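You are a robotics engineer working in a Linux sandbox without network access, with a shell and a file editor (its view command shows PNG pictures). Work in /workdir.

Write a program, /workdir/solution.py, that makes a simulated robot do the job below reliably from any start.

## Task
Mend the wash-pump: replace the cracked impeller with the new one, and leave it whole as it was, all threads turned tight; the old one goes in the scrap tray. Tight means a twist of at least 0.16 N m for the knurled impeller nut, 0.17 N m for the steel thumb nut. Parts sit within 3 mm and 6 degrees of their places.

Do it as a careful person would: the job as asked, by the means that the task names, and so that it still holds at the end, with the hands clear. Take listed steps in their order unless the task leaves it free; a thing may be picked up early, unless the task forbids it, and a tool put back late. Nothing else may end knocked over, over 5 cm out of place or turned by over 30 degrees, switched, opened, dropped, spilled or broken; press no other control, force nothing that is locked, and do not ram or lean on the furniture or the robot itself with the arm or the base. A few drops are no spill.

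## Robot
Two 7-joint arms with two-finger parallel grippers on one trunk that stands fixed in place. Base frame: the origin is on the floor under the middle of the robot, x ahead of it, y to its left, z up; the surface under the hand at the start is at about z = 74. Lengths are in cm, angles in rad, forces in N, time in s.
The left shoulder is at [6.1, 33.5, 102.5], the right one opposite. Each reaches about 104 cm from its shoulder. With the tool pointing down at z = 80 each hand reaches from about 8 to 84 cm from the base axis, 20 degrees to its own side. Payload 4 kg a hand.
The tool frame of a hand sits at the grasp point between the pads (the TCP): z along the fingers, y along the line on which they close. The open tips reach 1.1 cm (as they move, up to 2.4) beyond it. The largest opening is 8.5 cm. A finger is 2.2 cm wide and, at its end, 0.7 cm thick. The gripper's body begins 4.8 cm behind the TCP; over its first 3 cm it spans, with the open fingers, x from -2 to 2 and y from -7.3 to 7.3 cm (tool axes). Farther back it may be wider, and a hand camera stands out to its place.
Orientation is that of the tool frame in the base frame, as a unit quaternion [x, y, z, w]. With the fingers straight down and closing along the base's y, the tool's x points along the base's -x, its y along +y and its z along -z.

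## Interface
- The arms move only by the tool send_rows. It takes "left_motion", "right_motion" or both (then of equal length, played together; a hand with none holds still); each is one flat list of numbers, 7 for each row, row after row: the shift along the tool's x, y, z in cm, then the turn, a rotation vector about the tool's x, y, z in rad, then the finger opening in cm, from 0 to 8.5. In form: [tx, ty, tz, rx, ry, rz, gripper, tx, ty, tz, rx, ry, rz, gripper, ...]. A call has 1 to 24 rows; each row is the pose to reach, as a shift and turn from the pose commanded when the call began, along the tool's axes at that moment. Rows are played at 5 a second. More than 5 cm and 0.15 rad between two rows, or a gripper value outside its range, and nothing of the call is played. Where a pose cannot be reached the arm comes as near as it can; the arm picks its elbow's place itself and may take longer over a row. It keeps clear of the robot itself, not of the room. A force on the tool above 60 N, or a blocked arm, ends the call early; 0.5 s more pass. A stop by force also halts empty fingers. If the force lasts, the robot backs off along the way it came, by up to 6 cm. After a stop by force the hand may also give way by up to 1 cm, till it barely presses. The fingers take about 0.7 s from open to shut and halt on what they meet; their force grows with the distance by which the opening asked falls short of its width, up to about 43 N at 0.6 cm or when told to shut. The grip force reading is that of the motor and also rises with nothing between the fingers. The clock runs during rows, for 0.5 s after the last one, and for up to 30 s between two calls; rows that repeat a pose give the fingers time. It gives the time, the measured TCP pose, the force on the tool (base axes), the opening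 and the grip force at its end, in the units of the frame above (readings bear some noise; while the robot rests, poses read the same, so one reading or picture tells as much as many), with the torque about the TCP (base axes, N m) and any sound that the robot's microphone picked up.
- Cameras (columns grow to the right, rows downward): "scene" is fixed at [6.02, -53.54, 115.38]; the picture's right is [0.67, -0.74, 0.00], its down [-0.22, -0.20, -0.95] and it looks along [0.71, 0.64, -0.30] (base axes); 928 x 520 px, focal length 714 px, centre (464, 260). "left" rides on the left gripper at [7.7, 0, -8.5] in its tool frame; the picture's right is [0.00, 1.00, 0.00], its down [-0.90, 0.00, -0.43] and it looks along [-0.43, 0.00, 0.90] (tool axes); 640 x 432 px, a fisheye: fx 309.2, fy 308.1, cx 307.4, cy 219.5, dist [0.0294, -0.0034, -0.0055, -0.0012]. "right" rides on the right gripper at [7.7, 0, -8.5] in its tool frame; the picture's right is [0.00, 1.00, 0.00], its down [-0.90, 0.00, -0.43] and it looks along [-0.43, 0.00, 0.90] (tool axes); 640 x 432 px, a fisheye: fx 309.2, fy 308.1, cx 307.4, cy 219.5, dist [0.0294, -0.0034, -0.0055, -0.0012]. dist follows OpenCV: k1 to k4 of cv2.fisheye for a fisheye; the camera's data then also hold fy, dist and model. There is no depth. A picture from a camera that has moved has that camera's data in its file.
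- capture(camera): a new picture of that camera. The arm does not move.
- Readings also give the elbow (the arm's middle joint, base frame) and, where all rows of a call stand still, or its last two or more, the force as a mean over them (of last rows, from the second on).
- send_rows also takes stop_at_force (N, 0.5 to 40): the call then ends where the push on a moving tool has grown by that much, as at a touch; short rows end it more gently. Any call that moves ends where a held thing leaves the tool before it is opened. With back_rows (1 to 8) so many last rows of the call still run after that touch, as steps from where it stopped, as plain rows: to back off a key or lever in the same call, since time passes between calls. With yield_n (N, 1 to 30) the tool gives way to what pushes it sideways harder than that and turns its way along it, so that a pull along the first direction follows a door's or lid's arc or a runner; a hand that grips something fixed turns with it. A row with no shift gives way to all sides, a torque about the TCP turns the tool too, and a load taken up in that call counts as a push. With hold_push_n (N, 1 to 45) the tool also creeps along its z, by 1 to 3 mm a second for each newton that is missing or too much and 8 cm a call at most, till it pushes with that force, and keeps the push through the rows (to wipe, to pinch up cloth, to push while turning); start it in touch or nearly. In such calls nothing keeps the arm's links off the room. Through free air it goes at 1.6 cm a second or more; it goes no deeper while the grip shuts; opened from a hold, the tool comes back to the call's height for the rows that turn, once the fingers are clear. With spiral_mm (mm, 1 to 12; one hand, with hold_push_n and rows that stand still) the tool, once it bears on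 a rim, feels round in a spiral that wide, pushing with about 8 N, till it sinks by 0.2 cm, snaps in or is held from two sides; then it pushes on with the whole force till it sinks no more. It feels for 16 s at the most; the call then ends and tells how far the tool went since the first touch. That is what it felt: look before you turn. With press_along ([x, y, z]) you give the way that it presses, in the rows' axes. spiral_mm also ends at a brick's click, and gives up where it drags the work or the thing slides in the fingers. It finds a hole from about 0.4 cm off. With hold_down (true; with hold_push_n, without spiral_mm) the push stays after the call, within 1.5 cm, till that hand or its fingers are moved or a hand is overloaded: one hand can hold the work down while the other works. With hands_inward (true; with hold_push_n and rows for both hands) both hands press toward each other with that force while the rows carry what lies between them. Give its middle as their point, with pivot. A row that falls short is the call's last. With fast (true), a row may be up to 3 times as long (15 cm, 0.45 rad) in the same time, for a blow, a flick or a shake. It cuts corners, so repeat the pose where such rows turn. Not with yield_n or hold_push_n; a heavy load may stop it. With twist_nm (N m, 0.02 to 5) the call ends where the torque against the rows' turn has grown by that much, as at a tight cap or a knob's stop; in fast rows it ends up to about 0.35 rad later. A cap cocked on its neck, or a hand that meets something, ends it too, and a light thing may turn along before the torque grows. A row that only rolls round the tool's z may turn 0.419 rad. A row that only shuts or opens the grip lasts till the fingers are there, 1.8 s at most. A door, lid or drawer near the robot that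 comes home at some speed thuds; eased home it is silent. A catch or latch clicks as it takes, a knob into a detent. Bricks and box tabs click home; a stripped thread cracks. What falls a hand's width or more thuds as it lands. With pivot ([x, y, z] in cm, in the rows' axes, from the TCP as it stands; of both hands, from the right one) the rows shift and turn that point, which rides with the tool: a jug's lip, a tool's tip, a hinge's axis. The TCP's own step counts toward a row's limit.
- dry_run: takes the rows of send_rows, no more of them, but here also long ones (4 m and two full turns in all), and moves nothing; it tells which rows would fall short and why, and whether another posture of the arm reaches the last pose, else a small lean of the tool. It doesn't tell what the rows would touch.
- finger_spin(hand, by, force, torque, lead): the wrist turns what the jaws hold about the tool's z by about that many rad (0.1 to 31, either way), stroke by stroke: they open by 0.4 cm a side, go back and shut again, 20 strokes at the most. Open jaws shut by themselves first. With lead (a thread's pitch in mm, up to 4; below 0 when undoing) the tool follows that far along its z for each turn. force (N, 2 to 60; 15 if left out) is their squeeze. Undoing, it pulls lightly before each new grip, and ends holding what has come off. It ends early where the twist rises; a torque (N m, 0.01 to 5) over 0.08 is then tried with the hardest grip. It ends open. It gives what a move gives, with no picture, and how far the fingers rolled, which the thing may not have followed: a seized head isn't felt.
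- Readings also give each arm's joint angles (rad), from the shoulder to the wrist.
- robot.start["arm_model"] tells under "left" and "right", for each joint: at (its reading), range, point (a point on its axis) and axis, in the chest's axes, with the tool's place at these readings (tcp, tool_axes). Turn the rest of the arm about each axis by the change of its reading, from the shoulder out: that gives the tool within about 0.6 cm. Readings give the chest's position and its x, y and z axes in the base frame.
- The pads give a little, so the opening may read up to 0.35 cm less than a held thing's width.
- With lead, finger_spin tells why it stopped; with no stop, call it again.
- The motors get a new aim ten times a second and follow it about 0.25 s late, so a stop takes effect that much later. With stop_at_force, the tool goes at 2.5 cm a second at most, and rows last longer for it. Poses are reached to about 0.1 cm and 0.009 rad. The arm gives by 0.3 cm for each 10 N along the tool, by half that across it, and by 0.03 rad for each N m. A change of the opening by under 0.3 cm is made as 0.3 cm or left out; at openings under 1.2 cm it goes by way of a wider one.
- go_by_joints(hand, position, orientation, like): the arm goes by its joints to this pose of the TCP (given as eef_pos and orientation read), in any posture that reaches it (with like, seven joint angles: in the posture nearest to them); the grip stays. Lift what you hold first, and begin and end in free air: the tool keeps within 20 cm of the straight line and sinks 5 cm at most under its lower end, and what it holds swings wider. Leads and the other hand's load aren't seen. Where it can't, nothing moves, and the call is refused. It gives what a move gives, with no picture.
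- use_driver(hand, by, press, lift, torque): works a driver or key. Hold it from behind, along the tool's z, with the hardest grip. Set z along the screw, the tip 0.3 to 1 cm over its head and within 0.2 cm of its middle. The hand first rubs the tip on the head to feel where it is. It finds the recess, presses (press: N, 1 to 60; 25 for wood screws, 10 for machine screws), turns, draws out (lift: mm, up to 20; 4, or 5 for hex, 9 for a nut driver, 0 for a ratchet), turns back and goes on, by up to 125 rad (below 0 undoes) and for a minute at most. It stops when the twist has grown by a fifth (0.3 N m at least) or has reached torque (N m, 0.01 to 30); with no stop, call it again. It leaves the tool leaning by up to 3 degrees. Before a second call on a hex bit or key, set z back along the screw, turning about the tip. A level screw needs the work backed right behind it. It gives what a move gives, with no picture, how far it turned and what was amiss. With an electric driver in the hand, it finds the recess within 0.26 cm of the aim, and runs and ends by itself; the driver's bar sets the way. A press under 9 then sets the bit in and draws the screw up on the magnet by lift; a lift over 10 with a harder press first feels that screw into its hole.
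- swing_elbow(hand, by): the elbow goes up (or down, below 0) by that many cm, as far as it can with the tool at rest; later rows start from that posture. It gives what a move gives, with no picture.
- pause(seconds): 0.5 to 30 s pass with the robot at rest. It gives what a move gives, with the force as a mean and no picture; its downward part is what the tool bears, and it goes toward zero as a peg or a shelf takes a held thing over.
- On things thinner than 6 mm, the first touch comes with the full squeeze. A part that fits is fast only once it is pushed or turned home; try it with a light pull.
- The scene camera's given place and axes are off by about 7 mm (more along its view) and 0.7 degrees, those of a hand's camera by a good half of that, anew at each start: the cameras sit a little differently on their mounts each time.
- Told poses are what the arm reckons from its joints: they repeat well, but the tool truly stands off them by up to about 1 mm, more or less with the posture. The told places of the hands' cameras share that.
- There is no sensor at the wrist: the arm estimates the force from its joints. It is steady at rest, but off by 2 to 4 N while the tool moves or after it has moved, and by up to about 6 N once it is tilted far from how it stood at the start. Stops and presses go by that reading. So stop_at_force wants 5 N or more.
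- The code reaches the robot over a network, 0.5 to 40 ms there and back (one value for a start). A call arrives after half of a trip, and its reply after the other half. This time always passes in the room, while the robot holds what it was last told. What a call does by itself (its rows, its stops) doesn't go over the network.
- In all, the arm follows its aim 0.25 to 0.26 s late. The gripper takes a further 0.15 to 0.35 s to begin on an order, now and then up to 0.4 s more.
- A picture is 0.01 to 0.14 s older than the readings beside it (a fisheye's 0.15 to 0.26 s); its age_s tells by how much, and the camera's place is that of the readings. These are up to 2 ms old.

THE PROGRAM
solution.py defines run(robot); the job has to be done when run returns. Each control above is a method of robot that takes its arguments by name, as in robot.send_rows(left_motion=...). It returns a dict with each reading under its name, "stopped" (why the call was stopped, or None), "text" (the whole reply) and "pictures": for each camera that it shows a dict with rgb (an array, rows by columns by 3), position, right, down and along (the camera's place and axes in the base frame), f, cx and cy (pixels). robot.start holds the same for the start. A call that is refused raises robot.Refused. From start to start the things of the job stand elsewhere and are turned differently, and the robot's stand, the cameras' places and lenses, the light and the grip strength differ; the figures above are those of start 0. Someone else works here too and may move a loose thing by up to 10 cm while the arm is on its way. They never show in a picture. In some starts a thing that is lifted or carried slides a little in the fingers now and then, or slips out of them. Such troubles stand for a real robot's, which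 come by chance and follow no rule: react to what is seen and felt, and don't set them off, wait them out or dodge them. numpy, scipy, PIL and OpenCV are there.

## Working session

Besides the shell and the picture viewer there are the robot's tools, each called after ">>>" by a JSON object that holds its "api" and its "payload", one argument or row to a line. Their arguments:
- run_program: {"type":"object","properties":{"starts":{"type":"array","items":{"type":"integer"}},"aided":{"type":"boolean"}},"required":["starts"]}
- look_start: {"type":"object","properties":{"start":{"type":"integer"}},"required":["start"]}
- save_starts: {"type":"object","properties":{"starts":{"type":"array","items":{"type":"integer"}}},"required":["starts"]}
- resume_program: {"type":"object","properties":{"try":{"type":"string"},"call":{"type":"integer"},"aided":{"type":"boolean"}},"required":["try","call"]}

Start 0 reads:
t: 0.0
left_eef_pos: [44.5, 11.51, 111.36]
left_orientation: [0.001, 1.0, 0.0, 0.0]
left_wrist_force: [0.0, 0.0, 0.0]
left_moment: [0.0, 0.0, 0.0]
left_opening: 8.53
left_grip_force: 0.2
left_joint angles: [0.192, 0.344, -0.476, 1.262, 0.155, 1.573, 2.499]
left_elbow: [19.8, 30.9, 142.18]
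right_eef_pos: [48.44, -24.76, 107.47]
right_orientation: [0.0, 1.0, 0.0, 0.002]
right_wrist_force: [-0.2, -0.3, 0.2]
right_moment: [0.06, -0.03, -0.02]
right_opening: 8.53
right_grip_force: 0.0
right_joint angles: [-0.515, 0.525, -1.19, 1.396, 0.487, 1.534, 2.503]
right_elbow: [23.4, -44.01, 139.18]
chest position: [0.01, -0.01, 102.47]
chest axes: [[1.0, -0.0004, 0.0], [0.0004, 1.0, 0.0], [0.0, 0.0, 1.0]]
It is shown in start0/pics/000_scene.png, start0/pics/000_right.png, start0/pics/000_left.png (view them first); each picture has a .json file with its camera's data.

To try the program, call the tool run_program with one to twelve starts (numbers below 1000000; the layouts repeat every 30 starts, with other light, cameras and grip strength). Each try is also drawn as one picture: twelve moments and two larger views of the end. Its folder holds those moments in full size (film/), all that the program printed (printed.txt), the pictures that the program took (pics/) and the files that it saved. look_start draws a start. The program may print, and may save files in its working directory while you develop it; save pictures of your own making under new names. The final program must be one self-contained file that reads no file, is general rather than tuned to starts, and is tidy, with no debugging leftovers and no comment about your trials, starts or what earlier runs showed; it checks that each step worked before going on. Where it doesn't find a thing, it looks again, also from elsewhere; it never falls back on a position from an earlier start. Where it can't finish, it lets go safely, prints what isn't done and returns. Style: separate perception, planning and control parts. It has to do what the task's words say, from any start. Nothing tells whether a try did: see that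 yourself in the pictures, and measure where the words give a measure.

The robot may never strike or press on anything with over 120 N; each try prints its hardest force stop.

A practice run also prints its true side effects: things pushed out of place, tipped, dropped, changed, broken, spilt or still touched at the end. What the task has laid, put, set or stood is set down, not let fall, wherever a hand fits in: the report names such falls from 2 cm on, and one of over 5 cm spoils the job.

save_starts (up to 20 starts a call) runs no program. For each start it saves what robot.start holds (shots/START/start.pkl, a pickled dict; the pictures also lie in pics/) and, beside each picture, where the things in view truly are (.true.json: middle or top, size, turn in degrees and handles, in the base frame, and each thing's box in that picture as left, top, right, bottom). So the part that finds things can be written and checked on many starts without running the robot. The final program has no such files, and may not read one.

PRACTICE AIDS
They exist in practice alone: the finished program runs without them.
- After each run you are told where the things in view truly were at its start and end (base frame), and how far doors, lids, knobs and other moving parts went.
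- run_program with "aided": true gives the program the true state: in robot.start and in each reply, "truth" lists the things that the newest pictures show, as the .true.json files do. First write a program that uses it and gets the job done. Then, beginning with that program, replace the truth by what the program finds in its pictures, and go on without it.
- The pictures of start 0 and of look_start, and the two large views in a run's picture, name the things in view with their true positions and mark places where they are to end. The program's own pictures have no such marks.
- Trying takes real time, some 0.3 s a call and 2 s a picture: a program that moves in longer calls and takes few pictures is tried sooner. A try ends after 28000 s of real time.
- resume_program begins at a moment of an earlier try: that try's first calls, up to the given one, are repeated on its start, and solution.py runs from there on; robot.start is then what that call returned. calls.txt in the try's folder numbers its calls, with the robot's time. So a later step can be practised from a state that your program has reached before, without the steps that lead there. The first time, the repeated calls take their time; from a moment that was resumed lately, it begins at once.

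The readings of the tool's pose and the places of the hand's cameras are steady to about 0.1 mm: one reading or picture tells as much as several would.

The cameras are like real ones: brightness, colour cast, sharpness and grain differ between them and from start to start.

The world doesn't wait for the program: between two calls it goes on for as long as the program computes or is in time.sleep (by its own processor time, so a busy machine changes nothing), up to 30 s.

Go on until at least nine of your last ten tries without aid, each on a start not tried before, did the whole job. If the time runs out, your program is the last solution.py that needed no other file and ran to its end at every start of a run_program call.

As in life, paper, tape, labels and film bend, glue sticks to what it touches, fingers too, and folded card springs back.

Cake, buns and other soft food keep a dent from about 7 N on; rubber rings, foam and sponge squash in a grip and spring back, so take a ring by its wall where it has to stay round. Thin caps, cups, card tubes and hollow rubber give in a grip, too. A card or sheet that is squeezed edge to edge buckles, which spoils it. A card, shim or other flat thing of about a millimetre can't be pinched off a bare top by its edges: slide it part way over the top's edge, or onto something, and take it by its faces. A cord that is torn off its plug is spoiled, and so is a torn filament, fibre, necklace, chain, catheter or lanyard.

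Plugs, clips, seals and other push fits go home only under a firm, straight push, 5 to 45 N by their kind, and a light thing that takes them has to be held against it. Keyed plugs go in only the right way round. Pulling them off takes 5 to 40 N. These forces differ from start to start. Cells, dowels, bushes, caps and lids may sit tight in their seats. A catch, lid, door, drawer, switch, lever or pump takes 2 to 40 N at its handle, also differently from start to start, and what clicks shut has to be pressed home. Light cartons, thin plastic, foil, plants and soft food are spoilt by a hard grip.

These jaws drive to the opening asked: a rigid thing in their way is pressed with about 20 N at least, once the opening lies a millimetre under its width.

```bash
cd /workdir; ls -laR . | head -50; cat start0/pics/*.json; nproc; free -g; python3 -c "import cv2, scipy, numpy; print(cv2.__version__, scipy.__version__, numpy.__version__)"; pip list 2>/dev/null
```

```text
.:
total 16
drwxr-xr-x  4 agent agent 4096 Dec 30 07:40 .
drwxr-xr-x 22 root  root  4096 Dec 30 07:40 ..
drwxr-xr-x  2 agent agent 4096 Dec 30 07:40 pics
drwxr-xr-x  3 agent agent 4096 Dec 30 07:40 start0

./pics:
total 8
drwxr-xr-x 2 agent agent 4096 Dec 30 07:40 .
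drwxr-xr-x 4 agent agent 4096 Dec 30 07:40 ..

./start0:
total 12
drwxr-xr-x 3 agent agent 4096 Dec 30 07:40 .
drwxr-xr-x 4 agent agent 4096 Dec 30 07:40 ..
drwxr-xr-x 2 agent agent 4096 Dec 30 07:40 pics

./start0/pics:
total 1444
drwxr-xr-x 2 agent agent   4096 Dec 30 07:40 .
drwxr-xr-x 3 agent agent   4096 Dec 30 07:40 ..
-rw-r--r-- 1 agent agent    271 Jan  1  1970 000_left.json
-rw-r--r-- 1 agent agent 395624 Jan  1  1970 000_left.png
-rw-r--r-- 1 agent agent    270 Jan  1  1970 000_right.json
-rw-r--r-- 1 agent agent 418054 Jan  1  1970 000_right.png
-rw-r--r-- 1 agent agent    193 Jan  1  1970 000_scene.json
-rw-r--r-- 1 agent agent 638459 Jan  1  1970 000_scene.png
{"position": [36.77, 11.42, 119.8], "right": [0.0031, 1.0, 0.0008], "down": [0.9032, -0.0031, 0.4293], "along": [0.4293, -0.0007, -0.9032], "f": 309.2, "cx": 307.4, "cy": 219.5, "fy": 308.1, "dist": [0.0294, -0.0034, -0.0055, -0.0012], "model": "fisheye", "age_s": 0.169}{"position": [40.71, -24.74, 115.82], "right": [0.0003, 1.0, 0.0002], "down": [0.901, -0.0004, 0.4339], "along": [0.4339, 0.0001, -0.901], "f": 309.2, "cx": 307.4, "cy": 219.5, "fy": 308.1, "dist": [0.0294, -0.0034, -0.0055, -0.0012], "model": "fisheye", "age_s": 0.237}{"position": [6.02, -53.54, 115.38], "right": [0.6715, -0.741, 0.0], "down": [-0.2243, -0.2033, -0.9531], "along": [0.7062, 0.64, -0.3027], "f": 714.3, "cx": 464.0, "cy": 260.0, "age_s": 0.055}2
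               total        used        free      shared  buff/cache   available
Mem:               3           0           3           0           0           3
Swap:              0           0           0
4.12.0 1.16.1 2.3.5
```

View /workdir/start0/pics/000_scene.png

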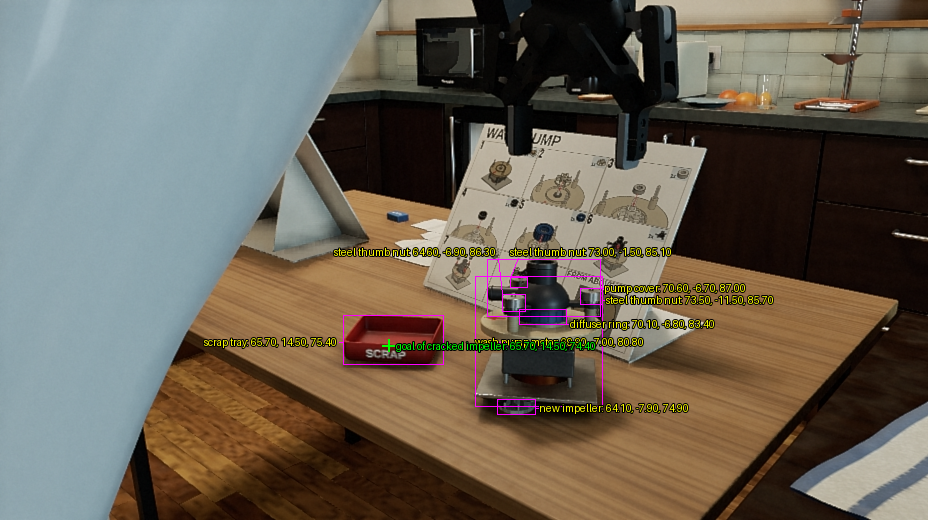

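View /workdir/start0/pics/000_right.png

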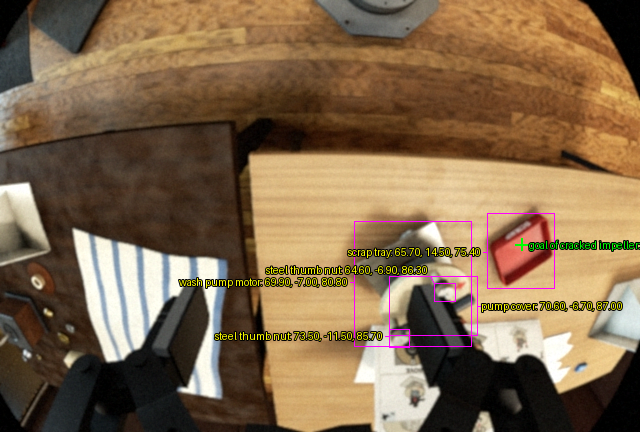

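View /workdir/start0/pics/000_left.png

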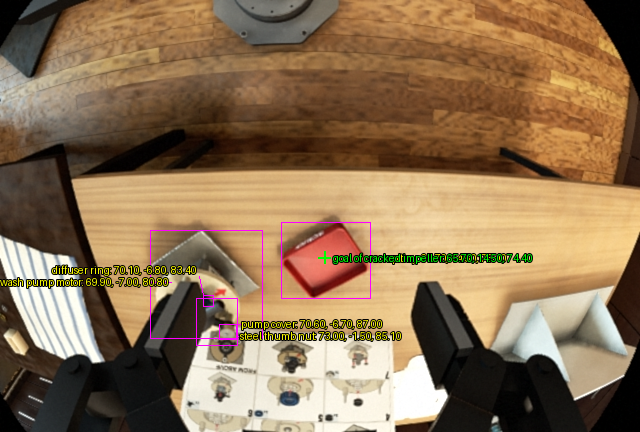

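>>> {"api": "save_starts", "payload": {
  "starts": [0,1,2,3,4,5,6,7,8,9,10,11,12,13,14,15,16,17,18,19]
}}

```text
shots/0: start.pkl, pics/000_scene.true.json, pics/000_right.true.json, pics/000_left.true.json
shots/1: start.pkl, pics/000_scene.true.json, pics/000_right.true.json, pics/000_left.true.json
shots/2: start.pkl, pics/000_scene.true.json, pics/000_right.true.json, pics/000_left.true.json
shots/3: start.pkl, pics/000_scene.true.json, pics/000_right.true.json, pics/000_left.true.json
shots/4: start.pkl, pics/000_scene.true.json, pics/000_right.true.json, pics/000_left.true.json
shots/5: start.pkl, pics/000_scene.true.json, pics/000_right.true.json, pics/000_left.true.json
shots/6: start.pkl, pics/000_scene.true.json, pics/000_right.true.json, pics/000_left.true.json
shots/7: start.pkl, pics/000_scene.true.json, pics/000_right.true.json, pics/000_left.true.json
shots/8: start.pkl, pics/000_scene.true.json, pics/000_right.true.json, pics/000_left.true.json
shots/9: start.pkl, pics/000_scene.true.json, pics/000_right.true.json, pics/000_left.true.json
shots/10: start.pkl, pics/000_scene.true.json, pics/000_right.true.json, pics/000_left.true.json
shots/11: start.pkl, pics/000_scene.true.json, pics/000_right.true.json, pics/000_left.true.json
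shots/12: start.pkl, pics/000_scene.true.json, pics/000_right.true.json, pics/000_left.true.json
shots/13: start.pkl, pics/000_scene.true.json, pics/000_right.true.json, pics/000_left.true.json
shots/14: start.pkl, pics/000_scene.true.json, pics/000_right.true.json, pics/000_left.true.json
shots/15: start.pkl, pics/000_scene.true.json, pics/000_right.true.json, pics/000_left.true.json
shots/16: start.pkl, pics/000_scene.true.json, pics/000_right.true.json, pics/000_left.true.json
shots/17: start.pkl, pics/000_scene.true.json, pics/000_right.true.json, pics/000_left.true.json
shots/18: start.pkl, pics/000_scene.true.json, pics/000_right.true.json, pics/000_left.true.json
shots/19: start.pkl, pics/000_scene.true.json, pics/000_right.true.json, pics/000_left.true.json
```

>>> {"api": "save_starts", "payload": {
  "starts": [20,21,22,23,24,25,26,27,28,29]
}}

```text
shots/20: start.pkl, pics/000_scene.true.json, pics/000_right.true.json, pics/000_left.true.json
shots/21: start.pkl, pics/000_scene.true.json, pics/000_right.true.json, pics/000_left.true.json
shots/22: start.pkl, pics/000_scene.true.json, pics/000_right.true.json, pics/000_left.true.json
shots/23: start.pkl, pics/000_scene.true.json, pics/000_right.true.json, pics/000_left.true.json
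shots/24: start.pkl, pics/000_scene.true.json, pics/000_right.true.json, pics/000_left.true.json
shots/25: start.pkl, pics/000_scene.true.json, pics/000_right.true.json, pics/000_left.true.json
shots/26: start.pkl, pics/000_scene.true.json, pics/000_right.true.json, pics/000_left.true.json
shots/27: start.pkl, pics/000_scene.true.json, pics/000_right.true.json, pics/000_left.true.json
shots/28: start.pkl, pics/000_scene.true.json, pics/000_right.true.json, pics/000_left.true.json
shots/29: start.pkl, pics/000_scene.true.json, pics/000_right.true.json, pics/000_left.true.json
```

```bash
cd /workdir; ls shots/0 shots/0/pics; cat shots/0/pics/*.true.json; python3 -c "
import pickle
d=pickle.load(open('shots/0/start.pkl','rb'))
for k,v in d.items():
    if k=='pictures':
        for c,p in v.items(): print(c,{a:(b if a!='rgb' else b.shape) for a,b in p.items()})
    else: print(k,repr(v))
"
```

```text
shots/0:
pics
start.pkl

shots/0/pics:
000_left.json
000_left.png
000_left.true.json
000_right.json
000_right.png
000_right.true.json
000_scene.json
000_scene.png
000_scene.true.json
{"time_s": 0.0, "things": [{"name": "wash pump motor", "centre": [69.9, -7.0, 80.8], "size": [15.6, 14.4, 11.9], "yaw": -147.0, "tilt": 7, "foot_top_z": [73.9, 87.7], "box": [150, 230, 262, 338]}, {"name": "new impeller", "centre": [64.1, -7.9, 74.9], "size": [4.4, 4.2, 1.8], "yaw": -107.0, "tilt": 0, "foot_top_z": [74.0, 75.8]}, {"name": "diffuser ring", "centre": [70.1, -6.8, 83.4], "size": [6.0, 6.0, 2.0], "yaw": -147.0, "tilt": 7, "foot_top_z": [82.1, 84.8], "box": [203, 295, 213, 306]}, {"name": "pump cover", "centre": [70.6, -6.7, 87.0], "size": [12.2, 13.3, 5.2], "yaw": -147.0, "tilt": 7, "foot_top_z": [83.6, 90.3], "box": [196, 298, 237, 345]}, {"name": "steel thumb nut", "centre": [73.5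, -11.5, 85.7], "size": [2.5, 2.4, 1.4], "yaw": -147.0, "tilt": 7, "foot_top_z": [84.8, 86.5]}, {"name": "steel thumb nut", "centre": [73.0, -1.5, 85.1], "size": [2.5, 2.4, 1.4], "yaw": -147.0, "tilt": 7, "foot_top_z": [84.2, 85.9], "box": [219, 324, 236, 339]}, {"name": "steel thumb nut", "centre": [64.6, -6.9, 86.3], "size": [2.5, 2.4, 1.4], "yaw": -147.0, "tilt": 7, "foot_top_z": [85.5, 87.2]}, {"name": "scrap", "top": [65.7, 14.5, 74.4], "size": [11.4, 9.4], "yaw": -57.0}, {"name": "scrap tray", "centre": [65.7, 14.5, 75.4], "size": [12.0, 10.0, 2.8], "yaw": -57.0, "tilt": 0, "foot_top_z": [74.0, 76.8], "box": [281, 222, 370, 298]}]}{"time_s": 0.0, "things": [{"name": "wash pump motor", "centre": [69.9, -7.0, 80.8], "size": [15.6, 14.4, 11.9], "yaw": -147.0, "tilt": 7, "foot_top_z": [73.9, 87.7], "box": [354, 221, 471, 346]}, {"name": "new impeller", "centre": [64.1, -7.9, 74.9], "size": [4.4, 4.2, 1.8], "yaw": -107.0, "tilt": 0, "foot_top_z": [74.0, 75.8]}, {"name": "diffuser ring", "centre": [70.1, -6.8, 83.4], "size": [6.0, 6.0, 2.0], "yaw": -147.0, "tilt": 7, "foot_top_z": [82.1, 84.8]}, {"name": "pump cover", "centre": [70.6, -6.7, 87.0], "size": [12.2, 13.3, 5.2], "yaw": -147.0, "tilt": 7, "foot_top_z": [83.6, 90.3], "box": [389, 276, 477, 335]}, {"name": "steel thumb nut", "centre": [73.5, -11.5, 85.7], "size": [2.5, 2.4, 1.4], "yaw": -147.0, "tilt": 7, "foot_top_z": [84.8, 86.5], "box": [389, 329, 409, 347]}, {"name": "steel thumb nut", "centre": [73.0, -1.5, 85.1], "size": [2.5, 2.4, 1.4], "yaw": -147.0, "tilt": 7, "foot_top_z": [84.2, 85.9]}, {"name": "steel thumb nut", "centre": [64.6, -6.9, 86.3], "size": [2.5, 2.4, 1.4], "yaw": -147.0, "tilt": 7, "foot_top_z": [85.5, 87.2], "box": [434, 283, 455, 301]}, {"name": "scrap", "top": [65.7, 14.5, 74.4], "size":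 [11.4, 9.4], "yaw": -57.0}, {"name": "scrap tray", "centre": [65.7, 14.5, 75.4], "size": [12.0, 10.0, 2.8], "yaw": -57.0, "tilt": 0, "foot_top_z": [74.0, 76.8], "box": [487, 213, 554, 288]}]}{"time_s": 0.0, "things": [{"name": "wash pump motor", "centre": [69.9, -7.0, 80.8], "size": [15.6, 14.4, 11.9], "yaw": -147.0, "tilt": 7, "foot_top_z": [73.9, 87.7], "box": [475, 276, 602, 406]}, {"name": "new impeller", "centre": [64.1, -7.9, 74.9], "size": [4.4, 4.2, 1.8], "yaw": -107.0, "tilt": 0, "foot_top_z": [74.0, 75.8], "box": [497, 399, 535, 414]}, {"name": "diffuser ring", "centre": [70.1, -6.8, 83.4], "size": [6.0, 6.0, 2.0], "yaw": -147.0, "tilt": 7, "foot_top_z": [82.1, 84.8], "box": [519, 309, 566, 324]}, {"name": "pump cover", "centre": [70.6, -6.7, 87.0], "size": [12.2, 13.3, 5.2], "yaw": -147.0, "tilt": 7, "foot_top_z": [83.6, 90.3], "box": [487, 259, 600, 316]}, {"name": "steel thumb nut", "centre": [73.5, -11.5, 85.7], "size": [2.5, 2.4, 1.4], "yaw": -147.0, "tilt": 7, "foot_top_z": [84.8, 86.5], "box": [580, 288, 602, 304]}, {"name": "steel thumb nut", "centre": [73.0, -1.5, 85.1], "size": [2.5, 2.4, 1.4], "yaw": -147.0, "tilt": 7, "foot_top_z": [84.2, 85.9], "box": [510, 277, 527, 287]}, {"name": "steel thumb nut", "centre": [64.6, -6.9, 86.3], "size": [2.5, 2.4, 1.4], "yaw": -147.0, "tilt": 7, "foot_top_z": [85.5, 87.2], "box": [502, 294, 525, 311]}, {"name": "scrap", "top": [65.7, 14.5, 74.4], "size": [11.4, 9.4], "yaw": -57.0}, {"name": "scrap tray", "centre": [65.7, 14.5, 75.4], "size": [12.0, 10.0, 2.8], "yaw": -57.0, "tilt": 0, "foot_top_z": [74.0, 76.8], "box": [343, 315, 443, 364]}]}stopped None
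text 't: 0.0\nleft_eef_pos: [44.5, 11.51, 111.36]\nleft_orientation: [0.001, 1.0, 0.0, 0.0]\nleft_wrist_force: [0.0, 0.0, 0.0]\nleft_moment: [0.0, 0.0, 0.0]\nleft_opening: 8.53\nleft_grip_force: 0.2\nleft_joint angles: [0.192, 0.344, -0.476, 1.262, 0.155, 1.573, 2.499]\nleft_elbow: [19.8, 30.9, 142.18]\nright_eef_pos: [48.44, -24.76, 107.47]\nright_orientation: [0.0, 1.0, 0.0, 0.002]\nright_wrist_force: [-0.2, -0.3, 0.2]\nright_moment: [0.06, -0.03, -0.02]\nright_opening: 8.53\nright_grip_force: 0.0\nright_joint angles: [-0.515, 0.525, -1.19, 1.396, 0.487, 1.534, 2.503]\nright_elbow: [23.4, -44.01, 139.18]\nchest position: [0.01, -0.01, 102.47]\nchest axes: [[1.0, -0.0004, 0.0], [0.0004, 1.0, 0.0], [0.0, 0.0, 1.0]]'
t 0.0
left_eef_pos [44.5, 11.51, 111.36]
left_orientation [0.001, 1.0, 0.0, 0.0]
left_wrist_force [0.0, 0.0, 0.0]
left_moment [0.0, 0.0, 0.0]
left_opening 8.53
left_grip_force 0.2
left_joint angles [0.192, 0.344, -0.476, 1.262, 0.155, 1.573, 2.499]
left_elbow [19.8, 30.9, 142.18]
right_eef_pos [48.44, -24.76, 107.47]
right_orientation [0.0, 1.0, 0.0, 0.002]
right_wrist_force [-0.2, -0.3, 0.2]
right_moment [0.06, -0.03, -0.02]
right_opening 8.53
right_grip_force 0.0
right_joint angles [-0.515, 0.525, -1.19, 1.396, 0.487, 1.534, 2.503]
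right_elbow [23.4, -44.01, 139.18]
chest position [0.01, -0.01, 102.47]
chest axes [[1.0, -0.0004, 0.0], [0.0004, 1.0, 0.0], [0.0, 0.0, 1.0]]
scene {'position': array([  6.02, -53.54, 115.38]), 'right': array([ 0.6715, -0.741 ,  0.    ]), 'down': array([-0.2243, -0.2033, -0.9531]), 'along': array([ 0.7062,  0.64  , -0.3027]), 'f': 714.3, 'cx': 464.0, 'cy': 260.0, 'age_s': 0.055, 'rgb': (520, 928, 3)}
right {'position': array([ 40.71, -24.74, 115.82]), 'right': array([3.e-04, 1.e+00, 2.e-04]), 'down': array([ 9.010e-01, -4.000e-04,  4.339e-01]), 'along': array([ 4.339e-01,  1.000e-04, -9.010e-01]), 'f': 309.2, 'cx': 307.4, 'cy': 219.5, 'fy': 308.1, 'dist': array([ 0.0294, -0.0034, -0.0055, -0.0012]), 'model': 'fisheye', 'age_s': 0.237, 'rgb': (432, 640, 3)}
left {'position': array([ 36.77,  11.42, 119.8 ]), 'right': array([3.1e-03, 1.0e+00, 8.0e-04]), 'down': array([ 0.9032, -0.0031,  0.4293]), 'along': array([ 4.293e-01, -7.000e-04, -9.032e-01]), 'f': 309.2, 'cx': 307.4, 'cy': 219.5, 'fy': 308.1, 'dist': array([ 0.0294, -0.0034, -0.0055, -0.0012]), 'model': 'fisheye', 'age_s': 0.169, 'rgb': (432, 640, 3)}
arm_model {'left': {'at': [0.19199, 0.34435, -0.47735, 1.2617, 0.15516, 1.57219, 2.49861], 'range': [[-3.05433, 3.05433], [-2.19911, 2.19911], [-3.05433, 3.05433], [0.03491, 2.53073], [-3.05433, 3.05433], [-2.04204, 2.04204], [-3.05433, 3.05433]], 'point': [[6.0, 33.0, -12.84], [6.1, 33.53, 0.0], [13.19, 32.8, 19.8], [19.79, 30.94, 39.71], [36.07, 17.91, 39.82], [44.52, 11.53, 39.83], [44.5, 11.51, 23.08]], 'axis': [[0.0, 0.0, -1.0], [0.1908, 0.9816, 0.0], [0.3313, -0.0644, 0.9413], [0.5939, 0.7894, -0.155], [0.7992, -0.6011, 0.0007], [0.6011, 0.7992, -0.0005], [-0.0008, 0.0, -1.0]], 'slides': [False, False, False, False, False, False, False], 'tcp': [44.48, 11.51, 8.88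], 'tool_axes': [[-1.0, 0.0018, 0.0008], [0.0018, 1.0, 0.0], [-0.0008, 0.0, -1.0]]}, 'right': {'at': [-0.51557, 0.52569, -1.18944, 1.39626, 0.48764, 1.53414, 2.5035], 'range': [[-3.05433, 3.05433], [-2.19911, 2.19911], [-3.05433, 3.05433], [0.03491, 2.53073], [-3.05433, 3.05433], [-2.04204, 2.04204], [-3.05433, 3.05433]], 'point': [[6.0, -33.0, -12.84], [5.74, -33.47, 0.0], [14.61, -39.23, 18.2], [23.46, -43.97, 36.69], [39.85, -31.09, 36.29], [48.34, -24.76, 35.93], [48.4, -24.76, 19.18]], 'axis': [[0.0, 0.0, 1.0], [0.493, 0.87, 0.0], [-0.4366, 0.2474, -0.865], [-0.5151, 0.7196, 0.4658], [-0.8022, -0.5961, 0.0337], [-0.5965, 0.8026, -0.0027], [-0.004, 0.0005, 1.0]], 'slides': [False, False, False, False, False, False, False], 'tcp': [48.45, -24.76, 4.98], 'tool_axes': [[-1.0, -0.0009, -0.004], [-0.0009, 1.0, -0.0005], [0.004, -0.0005, -1.0]]}}
```

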